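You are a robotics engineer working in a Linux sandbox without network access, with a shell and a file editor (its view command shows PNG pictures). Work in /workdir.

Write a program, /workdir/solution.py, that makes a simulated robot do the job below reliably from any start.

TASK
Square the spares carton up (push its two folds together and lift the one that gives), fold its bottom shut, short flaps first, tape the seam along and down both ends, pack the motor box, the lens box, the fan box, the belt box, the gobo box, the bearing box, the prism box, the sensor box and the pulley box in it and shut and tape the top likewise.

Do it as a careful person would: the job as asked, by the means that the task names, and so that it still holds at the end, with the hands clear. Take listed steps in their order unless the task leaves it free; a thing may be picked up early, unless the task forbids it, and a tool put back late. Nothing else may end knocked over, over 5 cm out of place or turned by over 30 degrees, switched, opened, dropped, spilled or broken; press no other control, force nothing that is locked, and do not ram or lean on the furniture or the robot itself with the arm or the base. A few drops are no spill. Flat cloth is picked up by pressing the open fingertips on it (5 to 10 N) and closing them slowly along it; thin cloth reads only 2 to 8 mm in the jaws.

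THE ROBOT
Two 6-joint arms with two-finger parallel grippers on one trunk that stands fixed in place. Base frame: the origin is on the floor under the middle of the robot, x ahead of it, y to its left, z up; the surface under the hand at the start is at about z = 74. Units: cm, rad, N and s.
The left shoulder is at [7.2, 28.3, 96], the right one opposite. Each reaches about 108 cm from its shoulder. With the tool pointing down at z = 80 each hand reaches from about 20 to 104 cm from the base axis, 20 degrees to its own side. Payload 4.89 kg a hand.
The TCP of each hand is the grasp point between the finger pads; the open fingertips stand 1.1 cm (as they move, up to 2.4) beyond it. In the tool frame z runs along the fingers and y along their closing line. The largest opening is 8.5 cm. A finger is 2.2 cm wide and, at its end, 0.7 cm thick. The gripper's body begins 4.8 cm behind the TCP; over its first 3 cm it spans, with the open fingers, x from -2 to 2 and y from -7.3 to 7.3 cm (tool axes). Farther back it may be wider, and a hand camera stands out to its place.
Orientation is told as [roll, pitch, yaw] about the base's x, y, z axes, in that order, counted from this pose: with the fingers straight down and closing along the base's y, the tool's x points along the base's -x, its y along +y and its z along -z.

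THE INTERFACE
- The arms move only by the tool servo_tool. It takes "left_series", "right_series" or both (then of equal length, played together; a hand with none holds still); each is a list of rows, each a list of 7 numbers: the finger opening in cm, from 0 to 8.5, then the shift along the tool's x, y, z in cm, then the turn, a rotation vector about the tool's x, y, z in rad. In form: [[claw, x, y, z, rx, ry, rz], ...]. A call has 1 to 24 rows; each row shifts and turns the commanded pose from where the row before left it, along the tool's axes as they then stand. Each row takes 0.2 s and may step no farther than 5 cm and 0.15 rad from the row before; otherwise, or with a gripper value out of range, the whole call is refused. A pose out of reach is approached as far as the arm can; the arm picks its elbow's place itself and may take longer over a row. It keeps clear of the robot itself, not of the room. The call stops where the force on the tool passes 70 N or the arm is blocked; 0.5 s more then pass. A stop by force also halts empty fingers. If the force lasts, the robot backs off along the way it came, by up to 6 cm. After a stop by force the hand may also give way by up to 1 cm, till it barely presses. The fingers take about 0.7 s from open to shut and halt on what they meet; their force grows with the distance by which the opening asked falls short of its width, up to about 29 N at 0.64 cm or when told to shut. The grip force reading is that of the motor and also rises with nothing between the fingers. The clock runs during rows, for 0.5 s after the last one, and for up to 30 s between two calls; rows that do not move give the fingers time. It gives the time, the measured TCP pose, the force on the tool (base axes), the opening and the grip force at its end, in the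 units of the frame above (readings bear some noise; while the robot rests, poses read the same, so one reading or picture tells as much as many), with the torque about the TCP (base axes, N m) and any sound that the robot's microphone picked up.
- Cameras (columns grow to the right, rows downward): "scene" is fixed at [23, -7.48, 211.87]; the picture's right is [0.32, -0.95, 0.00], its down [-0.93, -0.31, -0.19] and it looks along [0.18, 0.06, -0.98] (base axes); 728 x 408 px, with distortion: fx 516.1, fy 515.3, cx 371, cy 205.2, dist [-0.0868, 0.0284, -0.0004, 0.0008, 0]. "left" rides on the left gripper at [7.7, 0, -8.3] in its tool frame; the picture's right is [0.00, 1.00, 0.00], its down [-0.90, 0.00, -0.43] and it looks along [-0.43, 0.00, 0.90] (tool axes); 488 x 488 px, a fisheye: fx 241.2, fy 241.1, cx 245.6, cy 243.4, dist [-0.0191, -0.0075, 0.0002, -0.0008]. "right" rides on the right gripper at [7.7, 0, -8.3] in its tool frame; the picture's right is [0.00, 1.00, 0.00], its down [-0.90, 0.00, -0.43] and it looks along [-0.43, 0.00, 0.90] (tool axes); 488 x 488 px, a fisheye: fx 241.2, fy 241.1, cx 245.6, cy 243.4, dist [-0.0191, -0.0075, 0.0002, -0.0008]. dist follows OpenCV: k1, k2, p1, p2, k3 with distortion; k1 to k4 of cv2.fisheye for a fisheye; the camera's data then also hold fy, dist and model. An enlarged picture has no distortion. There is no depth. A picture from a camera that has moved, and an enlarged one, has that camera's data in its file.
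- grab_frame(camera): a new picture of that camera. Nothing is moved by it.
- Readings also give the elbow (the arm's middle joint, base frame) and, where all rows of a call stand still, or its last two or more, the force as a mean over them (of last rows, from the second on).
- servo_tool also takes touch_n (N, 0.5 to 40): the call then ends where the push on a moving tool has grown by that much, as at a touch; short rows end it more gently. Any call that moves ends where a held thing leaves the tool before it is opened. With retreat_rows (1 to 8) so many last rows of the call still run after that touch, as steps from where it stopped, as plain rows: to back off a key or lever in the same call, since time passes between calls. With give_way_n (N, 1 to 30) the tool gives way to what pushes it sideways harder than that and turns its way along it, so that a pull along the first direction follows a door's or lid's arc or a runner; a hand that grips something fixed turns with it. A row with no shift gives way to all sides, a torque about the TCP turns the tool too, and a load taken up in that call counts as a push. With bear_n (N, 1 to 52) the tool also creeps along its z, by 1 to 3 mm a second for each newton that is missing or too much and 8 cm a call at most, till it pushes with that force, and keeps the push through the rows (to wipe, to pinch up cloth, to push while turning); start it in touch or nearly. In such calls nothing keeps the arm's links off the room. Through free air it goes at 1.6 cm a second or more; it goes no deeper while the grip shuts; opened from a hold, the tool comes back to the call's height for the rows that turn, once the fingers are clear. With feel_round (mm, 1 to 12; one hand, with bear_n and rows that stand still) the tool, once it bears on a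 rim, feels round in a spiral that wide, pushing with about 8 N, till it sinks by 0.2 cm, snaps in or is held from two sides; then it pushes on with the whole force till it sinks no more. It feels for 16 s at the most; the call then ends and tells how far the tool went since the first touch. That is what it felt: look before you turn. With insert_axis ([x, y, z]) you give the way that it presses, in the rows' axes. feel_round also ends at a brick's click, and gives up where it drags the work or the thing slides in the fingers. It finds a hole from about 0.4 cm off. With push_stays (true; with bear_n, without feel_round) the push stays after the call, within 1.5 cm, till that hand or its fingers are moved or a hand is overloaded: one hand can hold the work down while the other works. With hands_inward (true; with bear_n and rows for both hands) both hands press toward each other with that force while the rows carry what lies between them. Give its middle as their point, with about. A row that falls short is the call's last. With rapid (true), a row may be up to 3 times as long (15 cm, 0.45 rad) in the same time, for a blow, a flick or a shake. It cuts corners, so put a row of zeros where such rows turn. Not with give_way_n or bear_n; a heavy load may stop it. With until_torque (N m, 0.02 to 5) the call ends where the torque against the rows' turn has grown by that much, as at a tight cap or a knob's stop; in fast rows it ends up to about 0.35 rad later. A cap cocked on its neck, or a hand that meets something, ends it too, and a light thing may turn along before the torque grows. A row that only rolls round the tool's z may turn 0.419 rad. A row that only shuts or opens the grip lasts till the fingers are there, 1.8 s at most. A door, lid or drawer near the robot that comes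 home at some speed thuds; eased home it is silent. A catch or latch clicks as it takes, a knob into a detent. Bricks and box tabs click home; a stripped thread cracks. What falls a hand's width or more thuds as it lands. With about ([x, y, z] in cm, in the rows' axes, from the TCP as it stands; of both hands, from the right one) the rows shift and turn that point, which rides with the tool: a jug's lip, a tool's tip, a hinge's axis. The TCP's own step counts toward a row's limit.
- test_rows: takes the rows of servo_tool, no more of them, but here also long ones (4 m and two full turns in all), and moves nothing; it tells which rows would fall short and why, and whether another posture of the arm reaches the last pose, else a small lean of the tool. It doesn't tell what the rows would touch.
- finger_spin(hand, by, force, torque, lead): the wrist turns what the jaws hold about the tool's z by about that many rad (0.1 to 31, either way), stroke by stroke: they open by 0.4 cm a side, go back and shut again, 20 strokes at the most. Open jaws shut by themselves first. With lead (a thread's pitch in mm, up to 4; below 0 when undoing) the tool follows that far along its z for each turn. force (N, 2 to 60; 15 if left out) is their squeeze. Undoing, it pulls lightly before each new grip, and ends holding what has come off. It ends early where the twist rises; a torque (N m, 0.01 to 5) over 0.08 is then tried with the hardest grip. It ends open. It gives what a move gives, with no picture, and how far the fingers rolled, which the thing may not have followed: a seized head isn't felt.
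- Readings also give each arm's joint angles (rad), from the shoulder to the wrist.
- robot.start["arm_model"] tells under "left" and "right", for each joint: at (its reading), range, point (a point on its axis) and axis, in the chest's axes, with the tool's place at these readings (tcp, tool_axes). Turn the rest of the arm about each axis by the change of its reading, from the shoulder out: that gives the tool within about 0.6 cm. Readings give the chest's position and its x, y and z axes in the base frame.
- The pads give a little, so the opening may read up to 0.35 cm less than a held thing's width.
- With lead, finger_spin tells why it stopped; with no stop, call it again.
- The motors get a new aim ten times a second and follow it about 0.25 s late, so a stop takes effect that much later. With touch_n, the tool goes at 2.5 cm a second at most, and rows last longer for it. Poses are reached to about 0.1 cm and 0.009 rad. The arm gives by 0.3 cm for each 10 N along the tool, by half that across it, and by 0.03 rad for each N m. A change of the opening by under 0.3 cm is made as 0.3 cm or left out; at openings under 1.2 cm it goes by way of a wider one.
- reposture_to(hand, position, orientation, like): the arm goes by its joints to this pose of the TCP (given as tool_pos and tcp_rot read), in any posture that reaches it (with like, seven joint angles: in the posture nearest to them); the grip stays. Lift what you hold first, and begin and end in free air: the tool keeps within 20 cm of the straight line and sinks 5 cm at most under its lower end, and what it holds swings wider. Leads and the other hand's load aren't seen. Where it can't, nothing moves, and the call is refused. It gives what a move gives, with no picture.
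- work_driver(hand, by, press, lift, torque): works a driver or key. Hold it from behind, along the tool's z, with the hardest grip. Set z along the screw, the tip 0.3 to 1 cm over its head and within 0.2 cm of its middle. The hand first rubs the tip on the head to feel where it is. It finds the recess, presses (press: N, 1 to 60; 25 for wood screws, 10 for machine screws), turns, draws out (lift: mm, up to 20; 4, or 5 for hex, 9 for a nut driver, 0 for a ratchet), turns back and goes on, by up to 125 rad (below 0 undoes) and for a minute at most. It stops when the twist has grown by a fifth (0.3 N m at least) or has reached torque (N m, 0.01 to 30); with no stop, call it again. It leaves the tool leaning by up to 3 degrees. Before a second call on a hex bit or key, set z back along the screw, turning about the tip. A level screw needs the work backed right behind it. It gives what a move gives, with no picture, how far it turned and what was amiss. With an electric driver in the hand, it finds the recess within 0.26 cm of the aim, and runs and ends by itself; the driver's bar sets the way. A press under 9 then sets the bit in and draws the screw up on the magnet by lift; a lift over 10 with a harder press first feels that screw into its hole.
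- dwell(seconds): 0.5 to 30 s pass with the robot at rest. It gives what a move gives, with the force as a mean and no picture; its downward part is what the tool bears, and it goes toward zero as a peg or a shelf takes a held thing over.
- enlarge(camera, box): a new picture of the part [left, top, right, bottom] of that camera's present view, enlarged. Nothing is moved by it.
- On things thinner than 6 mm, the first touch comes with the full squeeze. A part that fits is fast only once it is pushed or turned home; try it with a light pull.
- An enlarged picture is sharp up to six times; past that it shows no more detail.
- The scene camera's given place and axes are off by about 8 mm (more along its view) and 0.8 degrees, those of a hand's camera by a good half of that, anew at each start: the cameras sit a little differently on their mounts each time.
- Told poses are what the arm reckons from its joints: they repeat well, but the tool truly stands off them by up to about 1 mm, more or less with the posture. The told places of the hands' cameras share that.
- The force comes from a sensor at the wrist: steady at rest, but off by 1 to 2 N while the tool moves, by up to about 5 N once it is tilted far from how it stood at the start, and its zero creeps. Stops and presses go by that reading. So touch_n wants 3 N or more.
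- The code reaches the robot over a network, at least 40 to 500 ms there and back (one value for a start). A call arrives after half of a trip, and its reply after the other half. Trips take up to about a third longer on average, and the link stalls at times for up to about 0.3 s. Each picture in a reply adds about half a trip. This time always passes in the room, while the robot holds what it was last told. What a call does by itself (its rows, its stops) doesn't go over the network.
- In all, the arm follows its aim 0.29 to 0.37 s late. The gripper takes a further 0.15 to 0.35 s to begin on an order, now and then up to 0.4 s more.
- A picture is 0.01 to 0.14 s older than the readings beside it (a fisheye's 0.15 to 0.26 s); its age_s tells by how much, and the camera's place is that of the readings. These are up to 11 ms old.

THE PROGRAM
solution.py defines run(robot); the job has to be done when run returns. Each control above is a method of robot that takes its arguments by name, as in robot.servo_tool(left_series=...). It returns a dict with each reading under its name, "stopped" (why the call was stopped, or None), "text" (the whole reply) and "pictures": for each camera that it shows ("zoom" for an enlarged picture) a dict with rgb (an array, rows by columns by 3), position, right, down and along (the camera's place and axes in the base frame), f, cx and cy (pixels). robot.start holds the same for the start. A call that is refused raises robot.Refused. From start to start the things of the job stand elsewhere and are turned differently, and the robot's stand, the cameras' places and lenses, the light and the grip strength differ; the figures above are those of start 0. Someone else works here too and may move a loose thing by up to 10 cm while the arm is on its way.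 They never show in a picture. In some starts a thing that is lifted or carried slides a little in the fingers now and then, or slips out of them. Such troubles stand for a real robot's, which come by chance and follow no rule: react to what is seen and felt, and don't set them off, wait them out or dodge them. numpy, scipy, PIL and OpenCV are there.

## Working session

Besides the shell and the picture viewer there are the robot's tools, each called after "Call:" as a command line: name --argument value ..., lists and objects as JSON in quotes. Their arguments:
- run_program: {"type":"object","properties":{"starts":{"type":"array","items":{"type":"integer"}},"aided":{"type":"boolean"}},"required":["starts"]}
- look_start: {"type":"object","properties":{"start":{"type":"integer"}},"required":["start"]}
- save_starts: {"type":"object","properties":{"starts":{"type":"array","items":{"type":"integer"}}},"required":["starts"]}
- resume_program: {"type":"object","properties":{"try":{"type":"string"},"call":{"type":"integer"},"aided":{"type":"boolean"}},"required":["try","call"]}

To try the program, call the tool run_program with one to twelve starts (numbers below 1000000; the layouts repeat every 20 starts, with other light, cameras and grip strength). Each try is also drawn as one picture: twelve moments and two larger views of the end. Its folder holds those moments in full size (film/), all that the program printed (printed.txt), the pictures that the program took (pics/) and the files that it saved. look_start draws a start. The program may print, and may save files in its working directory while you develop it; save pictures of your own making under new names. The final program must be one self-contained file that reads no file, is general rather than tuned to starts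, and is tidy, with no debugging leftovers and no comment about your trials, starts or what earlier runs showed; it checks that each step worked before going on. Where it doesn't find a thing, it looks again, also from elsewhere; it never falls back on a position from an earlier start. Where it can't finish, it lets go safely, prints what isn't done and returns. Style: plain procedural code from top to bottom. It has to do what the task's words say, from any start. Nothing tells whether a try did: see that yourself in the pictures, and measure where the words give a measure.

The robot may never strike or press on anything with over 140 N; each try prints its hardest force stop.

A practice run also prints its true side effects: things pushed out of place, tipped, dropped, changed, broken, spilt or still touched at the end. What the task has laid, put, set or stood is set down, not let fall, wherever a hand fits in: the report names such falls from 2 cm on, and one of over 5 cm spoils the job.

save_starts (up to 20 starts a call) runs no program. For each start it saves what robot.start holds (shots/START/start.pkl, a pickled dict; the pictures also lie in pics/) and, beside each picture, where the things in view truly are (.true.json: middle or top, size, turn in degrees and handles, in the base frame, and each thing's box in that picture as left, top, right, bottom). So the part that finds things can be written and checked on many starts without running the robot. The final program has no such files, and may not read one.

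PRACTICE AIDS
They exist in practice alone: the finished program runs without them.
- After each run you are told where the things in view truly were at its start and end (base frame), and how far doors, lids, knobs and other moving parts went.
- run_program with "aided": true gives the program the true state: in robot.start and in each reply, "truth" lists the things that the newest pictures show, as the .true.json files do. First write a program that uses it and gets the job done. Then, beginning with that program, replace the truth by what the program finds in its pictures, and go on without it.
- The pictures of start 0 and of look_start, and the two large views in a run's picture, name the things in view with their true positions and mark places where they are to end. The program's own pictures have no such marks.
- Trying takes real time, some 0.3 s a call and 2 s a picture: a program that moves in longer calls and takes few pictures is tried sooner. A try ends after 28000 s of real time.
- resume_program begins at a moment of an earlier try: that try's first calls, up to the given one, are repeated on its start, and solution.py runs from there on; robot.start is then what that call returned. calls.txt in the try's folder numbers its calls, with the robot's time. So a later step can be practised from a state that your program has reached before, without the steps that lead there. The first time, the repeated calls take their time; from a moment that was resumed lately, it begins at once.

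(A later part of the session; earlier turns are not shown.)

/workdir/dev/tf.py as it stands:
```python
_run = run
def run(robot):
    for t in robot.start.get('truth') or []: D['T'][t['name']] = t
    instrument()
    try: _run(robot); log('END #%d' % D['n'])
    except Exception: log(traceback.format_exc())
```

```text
truly, at the start (base frame, cm): spares carton middle [41.3, -6.6, 74.2], turned -120.0 degrees; motor box middle [64.5, 0.8, 75.8], turned -85.0 degrees; spares carton inside top [37.7, -4.5, 81.8], turned -120.0 degrees; lens box middle [43.5, 36.9, 75.6], turned 169.0 degrees; fan box middle [61.6, 10.4, 75.2], turned -98.0 degrees; belt box middle [48.5, 16.5, 75.1], turned 165.0 degrees; gobo box middle [56.5, 20.3, 75.0], turned 97.0 degrees; bearing box middle [41.7, 13.7, 75.4], turned -9.0 degrees; prism box middle [36.6, 25.2, 75.5], turned -95.0 degrees; sensor box middle [76.5, 16.7, 75.0], turned 31.0 degrees; pulley box middle [49.8, 24.3, 75.3], turned -32.0 degrees; spares carton left top flap middle [50.2, -7.8, 74.8], turned to 0.0 degrees (shut 90.0, open 0.0); spares carton front top flap middle [48.7, -11.0, 74.2], turned to 0.0 degrees (shut 90.0, open 0.0); carton leaflet middle [83.1, -10.7, 87.3], turned -85.0 degrees; spares carton back top flap middle [41.1, -23.9, 75.1], turned to 0.0 degrees (shut 90.0, open 0.0); spares carton left wall middle [43.1, -3.6, 74.8], turned to 2.0 degrees (shut 90.0, open 0.0)
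truly, at the end (base frame, cm): motor box middle [64.4, 22.7, 75.8], turned -55.0 degrees; spares carton inside top [37.7, -4.5, 81.8], turned -120.0 degrees; lens box middle [43.5, 36.9, 75.6], turned 169.0 degrees; fan box middle [67.5, 14.6, 75.2], turned -145.0 degrees; belt box middle [48.5, 16.5, 75.1], turned 165.0 degrees; gobo box middle [56.5, 20.3, 75.0], turned 97.0 degrees; bearing box middle [41.7, 13.7, 75.4], turned -9.0 degrees; prism box middle [36.6, 25.2, 75.5], turned -95.0 degrees; sensor box middle [76.5, 16.7, 75.0], turned 31.0 degrees; pulley box middle [49.8, 24.3, 75.3], turned -32.0 degrees; spares carton left wall middle [43.1, -3.6, 74.8], turned to 2.0 degrees (shut 90.0, open 0.0); spares carton right wall middle [31.9, -22.6, 74.4], turned to 2.0 degrees (shut 90.0, open 0.0); spares carton left top flap middle [50.2, -7.8, 74.8], turned to 0.0 degrees (shut 90.0, open 0.0); spares carton left bottom flap middle [36.0, 0.6, 74.8], turned to 0.0 degrees (shut 90.0, open 0.0); spares carton back wall middle [33.7, -19.6, 75.1], turned to 178.0 degrees (shut 90.0, open 0.0); spares carton right bottom flap middle [24.8, -18.4, 74.4], turned to -0.0 degrees (shut 90.0, open 0.0)
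truly, parts that move: spares carton left top flap turns from 90 (shut) to 0 (open) degrees: 0 at the start, 0 to 0 on the way, 0 at the end; spares carton front top flap turns from 90 (shut) to 0 (open) degrees: 0 at the start, 0 to 0 on the way, 0 at the end; spares carton back top flap turns from 90 (shut) to 0 (open) degrees: 0 at the start, 0 to 0 on the way, 0 at the end; spares carton left wall turns from 90 (shut) to 0 (open) degrees: 2 at the start, 2 to 2 on the way, 2 at the end; spares carton left bottom flap turns from 90 (shut) to 0 (open) degrees: 0 at the start, 0 to 0 on the way, 0 at the end; spares carton right top flap turns from 90 (shut) to 0 (open) degrees: -0 at the start, -0 to -0 on the way, -0 at the end; spares carton front bottom flap turns from 90 (shut) to 0 (open) degrees: 0 at the start, 0 to 0 on the way, 0 at the end; spares carton back wall turns from 90 (shut) to 0 (open) degrees: 178 at the start, 178 to 178 on the way, 178 at the end
Stopped because a move was stopped: the right hand fell short. Not done: making room, squaring the carton up, shutting and taping the bottom, turning the carton upright, packing the boxes, shutting and taping the top.

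start 119: the program ran to its end; ended at 465 s after 284 calls; force stops 0; side effects: sp carton back bottom is still touched; sp carton front bottom is still touched; sp gun is still touched; picture: runs/068_start119/film.png
truly, at the start (base frame, cm): spares carton middle [46.0, -19.5, 74.2], turned -90.0 degrees; motor box middle [63.8, -8.2, 75.8], turned 93.0 degrees; spares carton inside top [41.8, -19.5, 81.8], turned -90.0 degrees; lens box middle [52.9, 4.3, 75.6], turned -136.0 degrees; fan box middle [52.9, 23.9, 75.2], turned -29.0 degrees; belt box middle [44.8, 22.1, 75.1], turned -86.0 degrees; gobo box middle [66.6, 22.2, 75.0], turned -56.0 degrees; bearing box middle [64.6, 14.4, 75.4], turned -59.0 degrees; prism box middle [71.6, 11.0, 75.5], turned 34.0 degrees; sensor box middle [54.4, -4.4, 75.0], turned 147.0 degrees; pulley box middle [38.0, 5.6, 75.3], turned 80.0 degrees; spares carton back top flap middle [54.6, -34.5, 75.1], turned to 0.0 degrees (shut 90.0, open 0.0); spares carton back wall middle [46.0, -34.5, 75.1], turned to 178.0 degrees (shut 90.0, open 0.0); red tape gun middle [49.9, -56.8, 76.9], turned 5.0 degrees; spares carton front top flap middle [54.6, -19.5, 74.2], turned to 0.0 degrees (shut 90.0, open 0.0); spares carton back bottom flap middle [37.4, -34.5, 75.1], turned to 0.0 degrees (shut 90.0, open 0.0)
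truly, at the end (base frame, cm): spares carton middle [44.3, -19.8, 86.4], turned -55.0 degrees; motor box middle [68.8, 31.7, 75.8], turned 124.0 degrees; spares carton inside top [50.6, -15.3, 90.6], turned -55.0 degrees; lens box middle [36.3, 22.4, 75.6], turned -144.0 degrees; fan box middle [52.9, 23.9, 75.2], turned -29.0 degrees; belt box middle [44.8, 22.1, 75.1], turned -86.0 degrees; gobo box middle [66.6, 22.2, 75.0], turned -56.0 degrees; bearing box middle [64.6, 14.4, 75.4], turned -59.0 degrees; prism box middle [56.4, 14.6, 75.5], turned 35.0 degrees; sensor box middle [60.6, 28.2, 75.0], turned 125.0 degrees; pulley box middle [38.0, 14.7, 75.3], turned 35.0 degrees; spares carton right bottom flap middle [55.0, -21.4, 90.8], turned to 90.0 degrees (shut 90.0, open 0.0); spares carton back bottom flap middle [54.0, -13.4, 91.2], turned to 90.3 degrees (shut 90.0, open 0.0); red tape gun middle [36.1, 6.3, 96.1], turned -56.0 degrees; spares carton front bottom flap middle [47.5, -17.6, 91.2], turned to 90.3 degrees (shut 90.0, open 0.0); spares carton right wall middle [57.2, -24.6, 86.4], turned to 88.5 degrees (shut 90.0, open 0.0)
truly, parts that move: spares carton back top flap turns from 90 (shut) to 0 (open) degrees: 0 at the start, 0 to 0 on the way, 0 at the end; spares carton back wall turns from 90 (shut) to 0 (open) degrees: 178 at the start, 70.2 to 178 on the way, 91.5 at the end; spares carton front top flap turns from 90 (shut) to 0 (open) degrees: 0 at the start, 0 to 0 on the way, 0 at the end; spares carton back bottom flap turns from 90 (shut) to 0 (open) degrees: 0 at the start, 0 to 90.3 on the way, 90.3 at the end; spares carton left top flap turns from 90 (shut) to 0 (open) degrees: 0 at the start, 0 to 0 on the way, 0 at the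 end; spares carton left wall turns from 90 (shut) to 0 (open) degrees: 2 at the start, 2 to 109.8 on the way, 88.5 at the end; spares carton left bottom flap turns from 90 (shut) to 0 (open) degrees: 0 at the start, 0 to 91.7 on the way, 90 at the end; spares carton front bottom flap turns from 90 (shut) to 0 (open) degrees: 0 at the start, 0 to 90.4 on the way, 90.3 at the end

start 107: the program ran to its end; ended at 481 s after 243 calls; force stops 0; side effects: sp carton back bottom is still touched; sp carton front bottom is still touched; sp gun is still touched; picture: runs/068_start107/film.png
truly, at the start (base frame, cm): spares carton middle [40.5, -7.0, 74.2], turned -79.0 degrees; motor box middle [50.4, 11.2, 75.8], turned 31.0 degrees; spares carton inside top [36.4, -7.8, 81.8], turned -79.0 degrees; lens box middle [59.6, 32.7, 75.6], turned 45.0 degrees; fan box middle [33.6, 31.2, 75.2], turned -156.0 degrees; belt box middle [62.7, 2.6, 75.1], turned 71.0 degrees; gobo box middle [67.2, 21.8, 75.0], turned 51.0 degrees; bearing box middle [29.7, 16.8, 75.4], turned -19.0 degrees; prism box middle [36.6, 14.3, 75.5], turned 58.0 degrees; sensor box middle [48.2, 21.6, 75.0], turned 116.0 degrees; pulley box middle [51.8, 28.3, 75.3], turned 40.0 degrees; spares carton back top flap middle [51.8, -20.1, 75.1], turned to 0.0 degrees (shut 90.0, open 0.0); spares carton back wall middle [43.3, -21.7, 75.1], turned to 178.0 degrees (shut 90.0, open 0.0); carton leaflet middle [81.7, -8.0, 87.3], turned -86.0 degrees; spares carton front top flap middle [49.0, -5.4, 74.2], turned to 0.0 degrees (shut 90.0, open 0.0); spares carton left top flap middle [48.0, -2.0, 74.8], turned to 0.0 degrees (shut 90.0, open 0.0)
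truly, at the end (base frame, cm): spares carton middle [44.3, -15.7, 86.4], turned -54.0 degrees; motor box middle [56.6, 18.5, 75.8], turned 35.0 degrees; spares carton inside top [50.6, -11.2, 90.6], turned -54.0 degrees; lens box middle [59.6, 32.7, 75.6], turned 45.0 degrees; fan box middle [33.6, 31.2, 75.2], turned -156.0 degrees; belt box middle [68.0, 30.3, 75.1], turned 35.0 degrees; gobo box middle [67.2, 21.8, 75.0], turned 51.0 degrees; bearing box middle [35.6, 23.0, 75.4], turned -55.0 degrees; prism box middle [42.3, 27.3, 75.5], turned 35.0 degrees; sensor box middle [48.2, 21.6, 75.0], turned 116.0 degrees; pulley box middle [51.8, 28.3, 75.3], turned 40.0 degrees; spares carton right bottom flap middle [55.2, -17.4, 90.8], turned to 90.0 degrees (shut 90.0, open 0.0); spares carton back bottom flap middle [54.0, -9.4, 91.2], turned to 90.3 degrees (shut 90.0, open 0.0); red tape gun middle [35.9, 10.2, 96.7], turned -56.0 degrees; spares carton front bottom flap middle [47.4, -13.5, 91.2], turned to 90.3 degrees (shut 90.0, open 0.0); spares carton right wall middle [57.3, -20.5, 86.4], turned to 87.6 degrees (shut 90.0, open 0.0)
truly, parts that move: spares carton back top flap turns from 90 (shut) to 0 (open) degrees: 0 at the start, 0 to 0 on the way, 0 at the end; spares carton back wall turns from 90 (shut) to 0 (open) degrees: 178 at the start, 69.9 to 178 on the way, 92.4 at the end; spares carton front top flap turns from 90 (shut) to 0 (open) degrees: 0 at the start, 0 to 0.1 on the way, 0.1 at the end; spares carton left top flap turns from 90 (shut) to 0 (open) degrees: 0 at the start, 0 to 0 on the way, 0 at the end; spares carton left wall turns from 90 (shut) to 0 (open) degrees: 2 at the start, 2 to 110.1 on the way, 87.6 at the end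; spares carton right top flap turns from 90 (shut) to 0 (open) degrees: -0 at the start, -0 to -0 on the way, -0 at the end; spares carton right wall turns from 90 (shut) to 0 (open) degrees: 2 at the start, 2 to 89.6 on the way, 87.6 at the end; spares carton back bottom flap turns from 90 (shut) to 0 (open) degrees: 0 at the start, -0.5 to 90.3 on the way, 90.3 at the end

start 110: the program ran to its end; ended at 470 s after 256 calls; force stops 0; side effects: sp carton back bottom is still touched; sp carton front bottom is still touched; sp gun is still touched; picture: runs/068_start110/film.png
truly, at the start (base frame, cm): spares carton middle [54.9, -19.9, 74.2], turned -104.0 degrees; motor box middle [41.2, -1.5, 75.8], turned -105.0 degrees; spares carton inside top [50.8, -18.9, 81.8], turned -104.0 degrees; lens box middle [56.5, 5.6, 75.6], turned -43.0 degrees; fan box middle [50.0, -2.8, 75.2], turned 107.0 degrees; belt box middle [38.0, 8.0, 75.1], turned -134.0 degrees; gobo box middle [64.3, 4.9, 75.0], turned 73.0 degrees; bearing box middle [38.5, 19.0, 75.4], turned 85.0 degrees; prism box middle [48.6, 16.5, 75.5], turned -125.0 degrees; sensor box middle [47.9, 24.5, 75.0], turned 70.0 degrees; pulley box middle [61.6, 21.0, 75.3], turned -163.0 degrees; spares carton left wall middle [55.7, -16.5, 74.8], turned to 2.0 degrees (shut 90.0, open 0.0); spares carton left bottom flap middle [47.7, -14.5, 74.8], turned to 0.0 degrees (shut 90.0, open 0.0); spares carton front bottom flap middle [46.5, -17.8, 74.2], turned to 0.0 degrees (shut 90.0, open 0.0); spares carton left top flap middle [63.7, -18.4, 74.8], turned to 0.0 degrees (shut 90.0, open 0.0); spares carton front top flap middle [63.3, -22.0, 74.2], turned to 0.0 degrees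 (shut 90.0, open 0.0)
truly, at the end (base frame, cm): spares carton middle [44.3, -19.5, 86.4], turned -54.0 degrees; motor box middle [56.7, 14.6, 75.8], turned -146.0 degrees; spares carton inside top [50.6, -15.0, 90.6], turned -54.0 degrees; lens box middle [66.3, 14.7, 75.6], turned -56.0 degrees; fan box middle [56.3, 27.4, 75.2], turned 125.0 degrees; belt box middle [35.0, 26.0, 75.1], turned -145.0 degrees; gobo box middle [68.7, 23.3, 75.0], turned 35.0 degrees; bearing box middle [38.5, 19.0, 75.4], turned 85.0 degrees; prism box middle [48.6, 16.5, 75.5], turned -125.0 degrees; sensor box middle [47.9, 24.5, 75.0], turned 70.0 degrees; pulley box middle [61.6, 21.0, 75.3], turned -163.0 degrees; spares carton right bottom flap middle [55.1, -21.2, 90.8], turned to 89.8 degrees (shut 90.0, open 0.0); spares carton back bottom flap middle [54.0, -13.2, 91.2], turned to 90.0 degrees (shut 90.0, open 0.0); red tape gun middle [36.3, 6.5, 96.0], turned -53.0 degrees; spares carton front bottom flap middle [47.4, -17.3, 91.2], turned to 90.1 degrees (shut 90.0, open 0.0); spares carton right wall middle [57.2, -24.3, 86.4], turned to 88.0 degrees (shut 90.0, open 0.0)
truly, parts that move: spares carton left wall turns from 90 (shut) to 0 (open) degrees: 2 at the start, 2 to 109.1 on the way, 88.1 at the end; spares carton left bottom flap turns from 90 (shut) to 0 (open) degrees: 0 at the start, 0 to 92.4 on the way, 89.8 at the end; spares carton front bottom flap turns from 90 (shut) to 0 (open) degrees: 0 at the start, 0 to 90.4 on the way, 90.1 at the end; spares carton left top flap turns from 90 (shut) to 0 (open) degrees: 0 at the start, 0 to 0 on the way, 0 at the end; spares carton front top flap turns from 90 (shut) to 0 (open) degrees: 0 at the start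, 0 to 0.1 on the way, 0.1 at the end; spares carton back top flap turns from 90 (shut) to 0 (open) degrees: 0 at the start, 0 to 0 on the way, 0 at the end; spares carton back wall turns from 90 (shut) to 0 (open) degrees: 178 at the start, 70.9 to 178 on the way, 91.9 at the end; spares carton right wall turns from 90 (shut) to 0 (open) degrees: 2 at the start, 2 to 90.2 on the way, 88 at the end

start 113: the program ran to its end; ended at 535 s after 258 calls; force stops 0; side effects: sp carton back bottom is still touched; sp carton front bottom is still touched; sp gun is still touched; picture: runs/068_start113/film.png
truly, at the start (base frame, cm): spares carton middle [44.1, -15.8, 74.2], turned -55.0 degrees; motor box middle [40.7, 6.5, 75.8], turned 74.0 degrees; spares carton inside top [40.7, -18.2, 81.8], turned -55.0 degrees; lens box middle [58.5, 21.3, 75.6], turned 140.0 degrees; fan box middle [48.7, 21.8, 75.2], turned -78.0 degrees; belt box middle [63.7, -5.7, 75.1], turned 15.0 degrees; gobo box middle [64.1, 29.8, 75.0], turned -129.0 degrees; bearing box middle [60.1, 8.9, 75.4], turned -85.0 degrees; prism box middle [57.9, 2.3, 75.5], turned 119.0 degrees; sensor box middle [73.6, 3.0, 75.0], turned -89.0 degrees; pulley box middle [35.1, 13.7, 75.3], turned -33.0 degrees; carton leaflet middle [86.0, -25.9, 87.3], turned -102.0 degrees; spares carton back top flap middle [59.8, -23.1, 75.1], turned to 0.0 degrees (shut 90.0, open 0.0); spares carton back wall middle [52.8, -28.1, 75.1], turned to 178.0 degrees (shut 90.0, open 0.0); spares carton back bottom flap middle [45.7, -33.0, 75.1], turned to 0.0 degrees (shut 90.0, open 0.0); red tape gun middle [50.9, -55.6, 76.9], turned 13.0 degrees
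truly, at the end (base frame, cm): spares carton middle [44.1, -19.5, 86.4], turned -55.0 degrees; motor box middle [43.1, 14.6, 75.8], turned 35.0 degrees; spares carton inside top [50.4, -15.2, 90.6], turned -55.0 degrees; lens box middle [58.5, 21.3, 75.6], turned 140.0 degrees; fan box middle [48.7, 21.8, 75.2], turned -78.0 degrees; belt box middle [53.8, 14.7, 75.1], turned 35.0 degrees; gobo box middle [64.1, 29.8, 75.0], turned -129.0 degrees; bearing box middle [63.7, 14.8, 75.4], turned -55.0 degrees; prism box middle [54.3, 28.7, 75.5], turned 125.0 degrees; sensor box middle [68.6, 21.1, 75.0], turned -55.0 degrees; pulley box middle [35.1, 13.7, 75.3], turned -33.0 degrees; spares carton right bottom flap middle [54.9, -21.4, 90.8], turned to 90.0 degrees (shut 90.0, open 0.0); spares carton back bottom flap middle [53.9, -13.5, 91.2], turned to 90.3 degrees (shut 90.0, open 0.0); red tape gun middle [36.4, 6.6, 96.6], turned -54.0 degrees; spares carton front bottom flap middle [47.2, -17.3, 91.2], turned to 90.3 degrees (shut 90.0, open 0.0); spares carton right wall middle [56.9, -24.6, 86.4], turned to 87.4 degrees (shut 90.0, open 0.0)
truly, parts that move: spares carton back top flap turns from 90 (shut) to 0 (open) degrees: 0 at the start, 0 to 0 on the way, 0 at the end; spares carton back wall turns from 90 (shut) to 0 (open) degrees: 178 at the start, 70.9 to 178 on the way, 92.6 at the end; spares carton back bottom flap turns from 90 (shut) to 0 (open) degrees: 0 at the start, 0 to 90.3 on the way, 90.3 at the end; spares carton left top flap turns from 90 (shut) to 0 (open) degrees: 0 at the start, 0 to 0 on the way, 0 at the end; spares carton front top flap turns from 90 (shut) to 0 (open) degrees: 0 at the start, 0 to 0.1 on the way, 0.1 at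 the end; spares carton left wall turns from 90 (shut) to 0 (open) degrees: 2 at the start, 2 to 109.1 on the way, 87.4 at the end; spares carton right top flap turns from 90 (shut) to 0 (open) degrees: -0 at the start, -0 to -0 on the way, 0 at the end; spares carton right bottom flap turns from 90 (shut) to 0 (open) degrees: -0 at the start, -0 to 92.4 on the way, 90 at the end

start 114: the program ran to its end; ended at 440 s after 241 calls; force stops 0; side effects: sp carton back bottom is still touched; sp carton front bottom is still touched; sp gun is still touched; picture: runs/068_start114/film.png
truly, at the start (base frame, cm): spares carton middle [34.2, -1.6, 74.2], turned -97.0 degrees; motor box middle [63.8, 4.6, 75.8], turned -98.0 degrees; spares carton inside top [30.0, -1.1, 81.8], turned -97.0 degrees; lens box middle [56.7, 13.3, 75.6], turned -47.0 degrees; fan box middle [39.8, 28.6, 75.2], turned 118.0 degrees; belt box middle [66.0, 22.9, 75.1], turned 58.0 degrees; gobo box middle [68.3, 11.5, 75.0], turned -175.0 degrees; bearing box middle [42.5, 17.2, 75.4], turned -32.0 degrees; prism box middle [39.8, 36.8, 75.5], turned 65.0 degrees; sensor box middle [30.1, 18.5, 75.0], turned -79.0 degrees; pulley box middle [57.4, 2.9, 75.3], turned 17.0 degrees; spares carton back top flap middle [41.1, -17.5, 75.1], turned to 0.0 degrees (shut 90.0, open 0.0); carton leaflet middle [78.5, -21.6, 87.3], turned -93.0 degrees; spares carton front top flap middle [42.8, -2.6, 74.2], turned to 0.0 degrees (shut 90.0, open 0.0); spares carton left top flap middle [42.8, 0.9, 74.8], turned to 0.0 degrees (shut 90.0, open 0.0); spares carton right top flap middle [40.3, -20.9, 74.4], turned to -0.0 degrees (shut 90.0, open 0.0)
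truly, at the end (base frame, cm): spares carton middle [44.3, -18.4, 86.4], turned -54.0 degrees; motor box middle [49.8, 21.2, 75.8], turned -55.0 degrees; spares carton inside top [50.5, -13.9, 90.6], turned -54.0 degrees; lens box middle [56.7, 15.9, 75.6], turned -55.0 degrees; fan box middle [39.8, 28.6, 75.2], turned 118.0 degrees; belt box middle [66.0, 22.9, 75.1], turned 58.0 degrees; gobo box middle [57.1, 24.6, 75.0], turned -145.0 degrees; bearing box middle [42.5, 17.2, 75.4], turned -32.0 degrees; prism box middle [39.8, 36.8, 75.5], turned 65.0 degrees; sensor box middle [30.1, 18.5, 75.0], turned -79.0 degrees; pulley box middle [51.0, 30.3, 75.3], turned 35.0 degrees; spares carton right bottom flap middle [55.0, -20.0, 90.8], turned to 90.0 degrees (shut 90.0, open 0.0); spares carton back bottom flap middle [53.8, -11.9, 91.2], turned to 90.3 degrees (shut 90.0, open 0.0); red tape gun middle [35.8, 7.5, 96.6], turned -53.0 degrees; spares carton front bottom flap middle [47.4, -16.2, 91.2], turned to 90.3 degrees (shut 90.0, open 0.0); spares carton right wall middle [57.1, -23.1, 86.4], turned to 88.8 degrees (shut 90.0, open 0.0)
truly, parts that move: spares carton back top flap turns from 90 (shut) to 0 (open) degrees: 0 at the start, 0 to 0 on the way, 0 at the end; spares carton front top flap turns from 90 (shut) to 0 (open) degrees: 0 at the start, 0 to 0 on the way, 0 at the end; spares carton left top flap turns from 90 (shut) to 0 (open) degrees: 0 at the start, 0 to 0 on the way, 0 at the end; spares carton right top flap turns from 90 (shut) to 0 (open) degrees: -0 at the start, -0 to -0 on the way, -0 at the end; spares carton left wall turns from 90 (shut) to 0 (open) degrees: 2 at the start, 2 to 110.4 on the way, 88.8 at the end; spares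 carton left bottom flap turns from 90 (shut) to 0 (open) degrees: 0 at the start, 0 to 92.1 on the way, 90 at the end; spares carton back wall turns from 90 (shut) to 0 (open) degrees: 178 at the start, 69.6 to 178 on the way, 91.2 at the end; spares carton front bottom flap turns from 90 (shut) to 0 (open) degrees: 0 at the start, 0 to 90.4 on the way, 90.3 at the end

start 104: the program ran to its end; ended at 519 s after 242 calls; force stops 0; side effects: sp carton back bottom is still touched; sp carton front bottom is still touched; sp gun is still touched; picture: runs/068_start104/film.png
truly, at the start (base frame, cm): spares carton middle [47.3, -12.9, 74.2], turned -54.0 degrees; motor box middle [64.8, 5.4, 75.8], turned 167.0 degrees; spares carton inside top [44.0, -15.4, 81.8], turned -54.0 degrees; lens box middle [59.9, 19.5, 75.6], turned 146.0 degrees; fan box middle [78.7, 20.0, 75.2], turned 9.0 degrees; belt box middle [69.6, -3.3, 75.1], turned -30.0 degrees; gobo box middle [55.3, 6.9, 75.0], turned -56.0 degrees; bearing box middle [54.5, 35.9, 75.4], turned -169.0 degrees; prism box middle [37.5, 11.8, 75.5], turned 49.0 degrees; sensor box middle [68.3, 22.5, 75.0], turned 178.0 degrees; pulley box middle [44.0, 19.6, 75.3], turned 67.0 degrees; spares carton front top flap middle [54.3, -7.8, 74.2], turned to 0.0 degrees (shut 90.0, open 0.0); spares carton back wall middle [56.2, -25.0, 75.1], turned to 178.0 degrees (shut 90.0, open 0.0); spares carton back top flap middle [63.2, -19.8, 75.1], turned to 0.0 degrees (shut 90.0, open 0.0); spares carton left top flap middle [51.9, -5.2, 74.8], turned to 0.0 degrees (shut 90.0, open 0.0); spares carton left wall middle [45.3, -10.1, 74.8], turned to 2.0 degrees (shut 90.0, open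 0.0)
truly, at the end (base frame, cm): spares carton middle [44.2, -19.4, 86.4], turned -54.0 degrees; motor box middle [61.6, 28.1, 75.8], turned 125.0 degrees; spares carton inside top [50.4, -14.8, 90.6], turned -54.0 degrees; lens box middle [59.9, 19.5, 75.6], turned 146.0 degrees; fan box middle [78.7, 20.0, 75.2], turned 9.0 degrees; belt box middle [68.8, 32.6, 75.1], turned -55.0 degrees; gobo box middle [52.4, 23.3, 75.0], turned -56.0 degrees; bearing box middle [54.5, 35.9, 75.4], turned -169.0 degrees; prism box middle [50.3, 14.6, 75.5], turned 35.0 degrees; sensor box middle [68.3, 22.5, 75.0], turned 178.0 degrees; pulley box middle [44.0, 19.6, 75.3], turned 67.0 degrees; spares carton right bottom flap middle [55.0, -20.9, 90.8], turned to 90.0 degrees (shut 90.0, open 0.0); spares carton back bottom flap middle [53.8, -13.0, 91.2], turned to 90.3 degrees (shut 90.0, open 0.0); spares carton front bottom flap middle [47.2, -17.1, 91.2], turned to 90.3 degrees (shut 90.0, open 0.0); red tape gun middle [35.6, 6.5, 95.4], turned -52.0 degrees; spares carton right wall middle [57.1, -24.0, 86.4], turned to 88.0 degrees (shut 90.0, open 0.0)
truly, parts that move: spares carton front top flap turns from 90 (shut) to 0 (open) degrees: 0 at the start, 0 to 0.1 on the way, 0.1 at the end; spares carton back wall turns from 90 (shut) to 0 (open) degrees: 178 at the start, 70.5 to 178 on the way, 92 at the end; spares carton back top flap turns from 90 (shut) to 0 (open) degrees: 0 at the start, 0 to 0 on the way, 0 at the end; spares carton left top flap turns from 90 (shut) to 0 (open) degrees: 0 at the start, 0 to 0 on the way, 0 at the end; spares carton left wall turns from 90 (shut) to 0 (open) degrees: 2 at the start, 2 to 109.5 on the way, 88 at the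 end; spares carton back bottom flap turns from 90 (shut) to 0 (open) degrees: 0 at the start, 0 to 90.3 on the way, 90.3 at the end; spares carton left bottom flap turns from 90 (shut) to 0 (open) degrees: 0 at the start, 0 to 92 on the way, 90 at the end; spares carton right bottom flap turns from 90 (shut) to 0 (open) degrees: -0 at the start, -0 to 92.1 on the way, 90 at the end

start 108: the program ran to its end; ended at 641 s after 385 calls; force stops 1, the hardest at 70 N; side effects: sp carton back bottom is still touched; sp carton front bottom is still touched; sp gun is still touched; picture: runs/068_start108/film.png
truly, at the start (base frame, cm): spares carton middle [56.0, -12.6, 74.2], turned -56.0 degrees; motor box middle [53.6, 5.3, 75.8], turned 22.0 degrees; spares carton inside top [52.5, -14.9, 81.8], turned -56.0 degrees; lens box middle [57.5, 33.3, 75.6], turned 26.0 degrees; fan box middle [54.9, 18.3, 75.2], turned 149.0 degrees; belt box middle [72.6, 11.2, 75.1], turned -65.0 degrees; gobo box middle [78.3, 0.4, 75.0], turned 72.0 degrees; bearing box middle [46.5, 9.0, 75.4], turned 140.0 degrees; prism box middle [62.6, 6.3, 75.5], turned -172.0 degrees; sensor box middle [73.2, 24.6, 75.0], turned -26.0 degrees; pulley box middle [47.0, 16.2, 75.3], turned 175.0 degrees; spares carton back wall middle [64.4, -25.0, 75.1], turned to 178.0 degrees (shut 90.0, open 0.0); spares carton back bottom flap middle [57.2, -29.8, 75.1], turned to 0.0 degrees (shut 90.0, open 0.0); spares carton right bottom flap middle [59.5, -32.5, 74.4], turned to -0.0 degrees (shut 90.0, open 0.0); spares carton back top flap middle [71.5, -20.2, 75.1], turned to 0.0 degrees (shut 90.0, open 0.0); spares carton front bottom flap middle [48.8, -17.4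, 74.2], turned to 0.0 degrees (shut 90.0, open 0.0)
truly, at the end (base frame, cm): spares carton middle [44.2, -19.5, 86.4], turned -54.0 degrees; motor box middle [48.3, 23.6, 75.8], turned 36.0 degrees; spares carton inside top [50.4, -15.0, 90.6], turned -54.0 degrees; lens box middle [57.5, 33.3, 75.6], turned 26.0 degrees; fan box middle [54.9, 18.3, 75.2], turned 149.0 degrees; belt box middle [68.7, 14.6, 75.1], turned -55.0 degrees; gobo box middle [66.8, 29.1, 75.0], turned 35.0 degrees; bearing box middle [39.6, 14.6, 75.4], turned 125.0 degrees; prism box middle [63.4, 21.0, 75.5], turned 125.0 degrees; sensor box middle [73.2, 24.6, 75.0], turned -26.0 degrees; pulley box middle [47.0, 16.2, 75.3], turned 175.0 degrees; spares carton right bottom flap middle [55.0, -21.1, 90.8], turned to 90.0 degrees (shut 90.0, open 0.0); spares carton back bottom flap middle [53.8, -13.1, 91.2], turned to 90.3 degrees (shut 90.0, open 0.0); spares carton front bottom flap middle [47.3, -17.3, 91.2], turned to 90.3 degrees (shut 90.0, open 0.0); red tape gun middle [35.6, 6.3, 95.5], turned -54.0 degrees; spares carton right wall middle [57.1, -24.3, 86.4], turned to 88.1 degrees (shut 90.0, open 0.0)
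truly, parts that move: spares carton back wall turns from 90 (shut) to 0 (open) degrees: 178 at the start, 69.8 to 178 on the way, 91.9 at the end; spares carton back bottom flap turns from 90 (shut) to 0 (open) degrees: 0 at the start, 0 to 90.3 on the way, 90.3 at the end; spares carton right bottom flap turns from 90 (shut) to 0 (open) degrees: -0 at the start, -0 to 92.4 on the way, 90 at the end; spares carton back top flap turns from 90 (shut) to 0 (open) degrees: 0 at the start, 0 to 0 on the way, 0 at the end; spares carton front bottom flap turns from 90 (shut) to 0 (open) degrees: 0 at the start, 0 to 90.4 on the way, 90.3 at the end; spares carton left top flap turns from 90 (shut) to 0 (open) degrees: 0 at the start, 0 to 0 on the way, 0 at the end; spares carton left wall turns from 90 (shut) to 0 (open) degrees: 2 at the start, 2 to 110.2 on the way, 88.1 at the end; spares carton front top flap turns from 90 (shut) to 0 (open) degrees: 0 at the start, 0 to 0.1 on the way, 0.1 at the end

start 111: the program ran to its end; ended at 548 s after 287 calls; force stops 0; side effects: sp carton back bottom is still touched; sp carton front bottom is still touched; sp gun is still touched; picture: runs/068_start111/film.png
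truly, at the start (base frame, cm): spares carton middle [40.0, -27.4, 74.2], turned -56.0 degrees; motor box middle [36.1, -5.7, 75.8], turned -121.0 degrees; spares carton inside top [36.5, -29.7, 81.8], turned -56.0 degrees; lens box middle [65.3, -6.7, 75.6], turned 130.0 degrees; fan box middle [56.4, 1.8, 75.2], turned 169.0 degrees; belt box middle [66.7, 5.2, 75.1], turned 162.0 degrees; gobo box middle [37.3, 15.4, 75.0], turned -40.0 degrees; bearing box middle [46.9, 16.1, 75.4], turned 150.0 degrees; prism box middle [55.8, -17.0, 75.5], turned -173.0 degrees; sensor box middle [50.3, -5.3, 75.0], turned -117.0 degrees; pulley box middle [35.5, 5.4, 75.3], turned 162.0 degrees; red tape gun middle [59.5, -63.6, 76.9], turned 26.0 degrees; spares carton back top flap middle [55.5, -35.1, 75.1], turned to 0.0 degrees (shut 90.0, open 0.0); spares carton back wall middle [48.3, -39.9, 75.1], turned to 178.0 degrees (shut 90.0, open 0.0); spares carton back bottom flap middle [41.2, -44.6, 75.1], turned to 0.0 degrees (shut 90.0, open 0.0); carton leaflet middle [85.6, -23.7, 87.3], turned -97.0 degrees
truly, at the end (base frame, cm): spares carton middle [44.4, -19.9, 86.4], turned -55.0 degrees; motor box middle [35.0, 26.6, 75.8], turned -143.0 degrees; spares carton inside top [50.6, -15.5, 90.6], turned -55.0 degrees; lens box middle [62.0, 21.3, 75.6], turned 125.0 degrees; fan box middle [56.3, 14.7, 75.2], turned 126.0 degrees; belt box middle [66.6, 14.6, 75.1], turned 125.0 degrees; gobo box middle [37.3, 15.4, 75.0], turned -40.0 degrees; bearing box middle [46.9, 16.1, 75.4], turned 150.0 degrees; prism box middle [68.7, 26.1, 75.5], turned -145.0 degrees; sensor box middle [52.3, 22.1, 75.0], turned -145.0 degrees; pulley box middle [41.6, 22.4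, 75.3], turned 125.0 degrees; spares carton right bottom flap middle [55.1, -21.6, 90.8], turned to 90.0 degrees (shut 90.0, open 0.0); spares carton back bottom flap middle [54.1, -13.6, 91.2], turned to 90.3 degrees (shut 90.0, open 0.0); red tape gun middle [36.4, 6.3, 95.5], turned -57.0 degrees; spares carton front bottom flap middle [47.5, -17.7, 91.2], turned to 90.3 degrees (shut 90.0, open 0.0); spares carton right wall middle [57.2, -24.8, 86.4], turned to 88.1 degrees (shut 90.0, open 0.0)
truly, parts that move: spares carton back top flap turns from 90 (shut) to 0 (open) degrees: 0 at the start, 0 to 0 on the way, 0 at the end; spares carton back wall turns from 90 (shut) to 0 (open) degrees: 178 at the start, 70.2 to 178 on the way, 91.9 at the end; spares carton back bottom flap turns from 90 (shut) to 0 (open) degrees: 0 at the start, -0.4 to 90.3 on the way, 90.3 at the end; spares carton left top flap turns from 90 (shut) to 0 (open) degrees: 0 at the start, 0 to 0 on the way, 0 at the end; spares carton front top flap turns from 90 (shut) to 0 (open) degrees: 0 at the start, 0 to 0 on the way, 0 at the end; spares carton left wall turns from 90 (shut) to 0 (open) degrees: 2 at the start, 2 to 109.8 on the way, 88.1 at the end; spares carton front bottom flap turns from 90 (shut) to 0 (open) degrees: 0 at the start, 0 to 90.4 on the way, 90.3 at the end; spares carton right top flap turns from 90 (shut) to 0 (open) degrees: -0 at the start, -0 to -0 on the way, -0 at the end
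```

```bash
cd /workdir; ls runs | tail -15; tail -30 runs/068_start117/log.txt; wc -l dev/p*.py dev/dbg.py dev/tf.py
```

```text
065_start111
066_start111
067_start111
068_start104
068_start107
068_start108
068_start110
068_start111
068_start113
068_start114
068_start115
068_start116
068_start117
068_start118
068_start119
== take_gun1 at #148 t267 mine [ 50.84 -15.22 -55.73] true [44.5, -19.4, 86.4] -55.0 90 in [50.8, -15.0, 90.6] -55.0 bbf=90 bw=91 fbf=90 lbf=90 lw=89 rbf=90 rw=89
     roll #166 2.2 11.3,-5.4@110:0.6/1.9 11.3,-5.4@110:2.0/1.6 11.3,-5.4@110:2.7/1.3 11.3,-5.4@110:4.9/1.2 11.3,-5.4@110:5.0/1.1 11.3,-5.4@110:5.2/1.1 11.3,-4.7@110:5.1/1.0r 11.3,-4.1@110:4.6/1.0r 11.3,-3.4@110:4.5/0.9 11.3,-2.7@110:4.4/0.8 11.3,-2.1@110:5.6/0.8 11.3,-1.4@110:5.3/0.8r 11.3,-0.7@110:5.3/0.8 11.3,-0.1@110:4.3/0.7r 11.3,0.6@110:0.7/0.4
     roll #178 2.2 10.6,0.0@70:0.1/1.9 10.6,0.0@70:0.3/1.6 10.6,0.0@70:0.6/1.3 10.6,0.0@70:0.3/1.0 10.6,0.0@70:6.6/0.9 10.4,0.0@70:8.7/0.9 10.0,0.0@70:7.5/0.8 9.0,0.0@70:11.0/0.9 8.0,0.0@70:7.6/0.9r
     roll #188 2.2 6.5,0.0@66:9.8/0.9r 4.5,0.0@66:9.6/0.9r 2.0,0.0@66:9.5/0.9r -0.5,0.0@66:9.1/0.9r -3.0,0.0@66:9.1/0.9r -5.5,0.0@66:8.5/0.9r -8.0,0.0@66:9.1/0.9r -9.5,0.0@66:9.1/0.9r
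     roll #190 2.2 -10.0,0.0@50:4.4/0.9 -10.0,0.0@30:5.1/0.9
  press('left', 28) #196 -> -0.16783705187528572
     roll #198 2.2 -11.0,0.0@30:4.6/0.9 -11.8,0.0@30:-0.1/0.6
Traceback (most recent call last):
  File "solution.py", line 1501, in run
    try: _run(robot); log('END #%d' % D['n'])
         ~~~~^^^^^^^
  File "solution.py", line 1399, in run
    step()
    ~~~~^^
  File "solution.py", line 1368, in shut_bottom
    seal(BOTTOM_UP, ONE_END_SHUT)
    ~~~~^^^^^^^^^^^^^^^^^^^^^^^^^
  File "solution.py", line 1259, in seal
    tape_seam()
    ~~~~~~~~~^^
  File "solution.py", line 1476, in g
    r = f(*a, **k)
  File "solution.py", line 1218, in tape_seam
    tape_left_end()
    ~~~~~~~~~~~~~^^
  File "solution.py", line 1200, in tape_left_end
    rips += [depth] * ('rip' in S['heard'] and depth > 1.5)
            ~~~~~~~~^~~~~~~~~~~~~~~~~~~~~~~~~~~~~~~~~~~~~~~
TypeError: can't multiply sequence by non-int of type 'numpy.bool'

  184 dev/p1.py
  344 dev/p2.py
  447 dev/p3.py
  401 dev/p3_old.py
  289 dev/p4.py
  226 dev/p4_old.py
  140 dev/p5.py
   92 dev/dbg.py
    6 dev/tf.py
 2129 total
```

```bash
cd /workdir/dev; cat dbg.py tf.py mk.sh
```

```text
# ======== dev only
import pickle, builtins, traceback, warnings, time
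warnings.filterwarnings('ignore')
np.set_printoptions(precision=2, suppress=True, linewidth=170)
D = dict(n=0, T={}, pics=0, verbose=False)
def log(*a):
    with open('log.txt', 'a') as f: builtins.print(*a, file=f)
_call = call
def call(name, **args):
    D['n'] += 1
    if D['n'] > D.get('n0', 0) + 1300: raise RuntimeError('too many calls')
    try: r = _call(name, **args)
    except Exception as e:
        log('#%d %s REFUSED %s' % (D['n'], name, e)); raise
    if r.get('truth'):
        D['last'] = {t['name']: t for t in r['truth']}; D['T'].update(D['last'])
    for k, p in (r.get('pictures') or {}).items():
        pickle.dump(dict(p, truth=D.get('last'), cam=args.get('camera'), reading={a: b for a, b in S['reading'].items() if a not in ('pictures', 'truth', 'text', 'arm_model')}), open('q%03d.pkl' % D['n'], 'wb'))
    extra = [l[:200] for l in r['text'].split('\n') if l and l.split(':')[0] not in r and name in ('servo_tool', 'reposture_to')]
    if r.get('stops so far') and r.get('stops so far') != D.get('stops'): D['stops'] = r.get('stops so far'); extra.append(D['stops'])
    if 'held thing' in (r.get('stopped') or '') and gap('left') > 5.5 and not extra and not r.get('heard'): return r
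    if D['verbose'] and name not in ('grab_frame', 'enlarge') or extra or (r.get('stopped') and ('touch_n' not in args or 'passed' in r['stopped'] or 'blocked' in r['stopped'])) or (r.get('heard') or 'rip') != 'rip':
        st(name[:5], *extra)
    return r
def st(tag='', *more):
    r = S['reading']
    log('#%d %s t%.0f' % (D['n'], tag, r['time']), 'L', pose('left')[0].round(1), force('left').round(1), gap('left'), 'R', pose('right')[0].round(1), force('right').round(1), gap('right'), (r['stopped'] or '')[:(300 if 'passed' in (r['stopped'] or '') or 'block' in (r['stopped'] or '') else 60)], r.get('heard') or '', *more)
def shot(name, cam='scene', box=None):
    r = call('grab_frame', camera=cam) if box is None else call('enlarge', camera=cam, box=box)
    p = next(iter(r['pictures'].values())); cv2.imwrite('v_%s.png' % name, p['rgb'][..., ::-1])
    T = D.get('last', {}); c = T.get('spares carton', {})
    log('   ', name, '#%d' % D['n'], c.get('centre'), c.get('yaw'), c.get('tilt'), 'in', T.get('spares carton inside', {}).get('top'), T.get('spares carton inside', {}).get('yaw'),
        ' '.join('%s=%.1f' % (''.join(w[0] for w in n.split()[2:]), t['now']) for n, t in sorted(T.items()) if 'now' in t))
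    return p
def dev_init(robot, n0=0):
    S.update(robot=robot, heard='', moved=False, table=74.0, reading=robot.start, mount={}, packed=[]); S['tone'] = {}
    D['n'] = D['n0'] = n0
    if 'left_tool_pos' not in robot.start: rest()
    r = S['reading']
    S['aim'] = {h: pose(h) for h in HANDS}
    S['opening'] = {h: 0 if r[h + '_grasp_force'] > 10 and gap(h) < 3 else min(8.5, gap(h)) for h in HANDS}
    for t in robot.start.get('truth') or []: D['T'][t['name']] = t

def keep(tag):
    """state for a later resume"""
    pickle.dump({k: v for k, v in S.items() if k not in ('robot', 'reading')}, open('state_%s.pkl' % tag, 'wb'))
    c = D['T'].get('spares carton', {}); i = D['T'].get('spares carton inside', {})
    log('== %s at #%d t%.0f' % (tag, D['n'], S['reading']['time']), 'mine', S.get('carton'), 'true', c.get('centre'), c.get('yaw'), c.get('tilt'), 'in', i.get('top'), i.get('yaw'),
        ' '.join('%s=%.0f' % (''.join(w[0] for w in n.split()[2:]), t['now']) for n, t in sorted(D['T'].items()) if 'now' in t and abs(t['now']) > 2))
def traced(name):
    f = globals()[name]
    def g(*a, **k):
        r = f(*a, **k)
        log('  %s%s #%d ->' % (name, tuple(x for x in a if isinstance(x, (str, int, float))), D['n']), r)
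        return r
    globals()[name] = g

_move = move
def move(*a, **k):
    why = _move(*a, **k)
    if why and 'fell short' in why: st('SHORT', why, {h: (w if isinstance(w, tuple) else w[-1])[0].round(1) for h, w in k.items() if h in HANDS}, S['reading'][why.split()[1] + '_joint angles'])
    return why
def restore(robot, blob, n0):
    import base64, zlib
    dev_init(robot, n0); aim = S['aim']
    S.update(pickle.loads(zlib.decompress(base64.b64decode(blob))))
    if 'table tone' in S: S['tone'] = S.pop('table tone')
def staged(name):
    f = globals()[name]
    def g(*a, **k):
        r = f(*a, **k)
        D[name] = D.get(name, 0) + 1
        keep('%s%d' % (name, D[name]))
        if r is not None: log('     ->', r, S['contrast'] if name == 'is_taped' else S.get('flap force') if name == 'fold_short_flaps' else '')
        if name == 'put_gun_back': log('     slid', S['slid'])
        if name == 'survey': log('     table', S['table'])
        return r
    globals()[name] = g
_roll = roll
def roll(points, normal, newtons):
    for p in points:
        push = _roll([p], normal, newtons)
        D.setdefault('rolls', []).append('%.1f,%.1f@%d:%.1f/%.1f%s' % (*p, push, S['face'], (S['reading'].get('heard') or ' ')[0].strip()))
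    if len(points) > 1 or points[0][2] > 40 and points[0][0] < -11 and 'snap' in S['heard']: log('     roll #%d' % D['n'], gap('right'), ' '.join(D.pop('rolls')))
    return push
def instrument():
    for n in ('pick', 'lower', 'look_at_flat', 'look_at_carton', 'look_at_gun', 'search_boxes', 'close_in', 'press', 'slide_flat', 'push_folds', 'tip_flat', 'move_box'): traced(n)
    for n in ('survey', 'make_room', 'square_up', 'turn_carton', 'stand_carton', 'fold_short_flaps', 'fold_long_flaps', 'take_gun', 'tape_seam', 'put_gun_back', 'is_taped', 'put_in', 'pack'): staged(n)
    globals()['STEPS'] = tuple((a, globals()[f.__name__]) for a, f in STEPS)
    def init(self, *a): log('TROUBLE #%d' % D['n'], *a, ' < '.join('%s:%d' % (f.name, f.lineno) for f in traceback.extract_stack()[-2:-9:-1] if f.name != 'g')); Exception.__init__(self, *a)
    Trouble.__init__ = init
_run = run
def run(robot):
    for t in robot.start.get('truth') or []: D['T'][t['name']] = t
    instrument()
    try: _run(robot); log('END #%d' % D['n'])
    except Exception: log(traceback.format_exc())
#!/bin/bash
cd /workdir/dev; cat "$@" > ../solution.py; python3 -m py_compile ../solution.py
```

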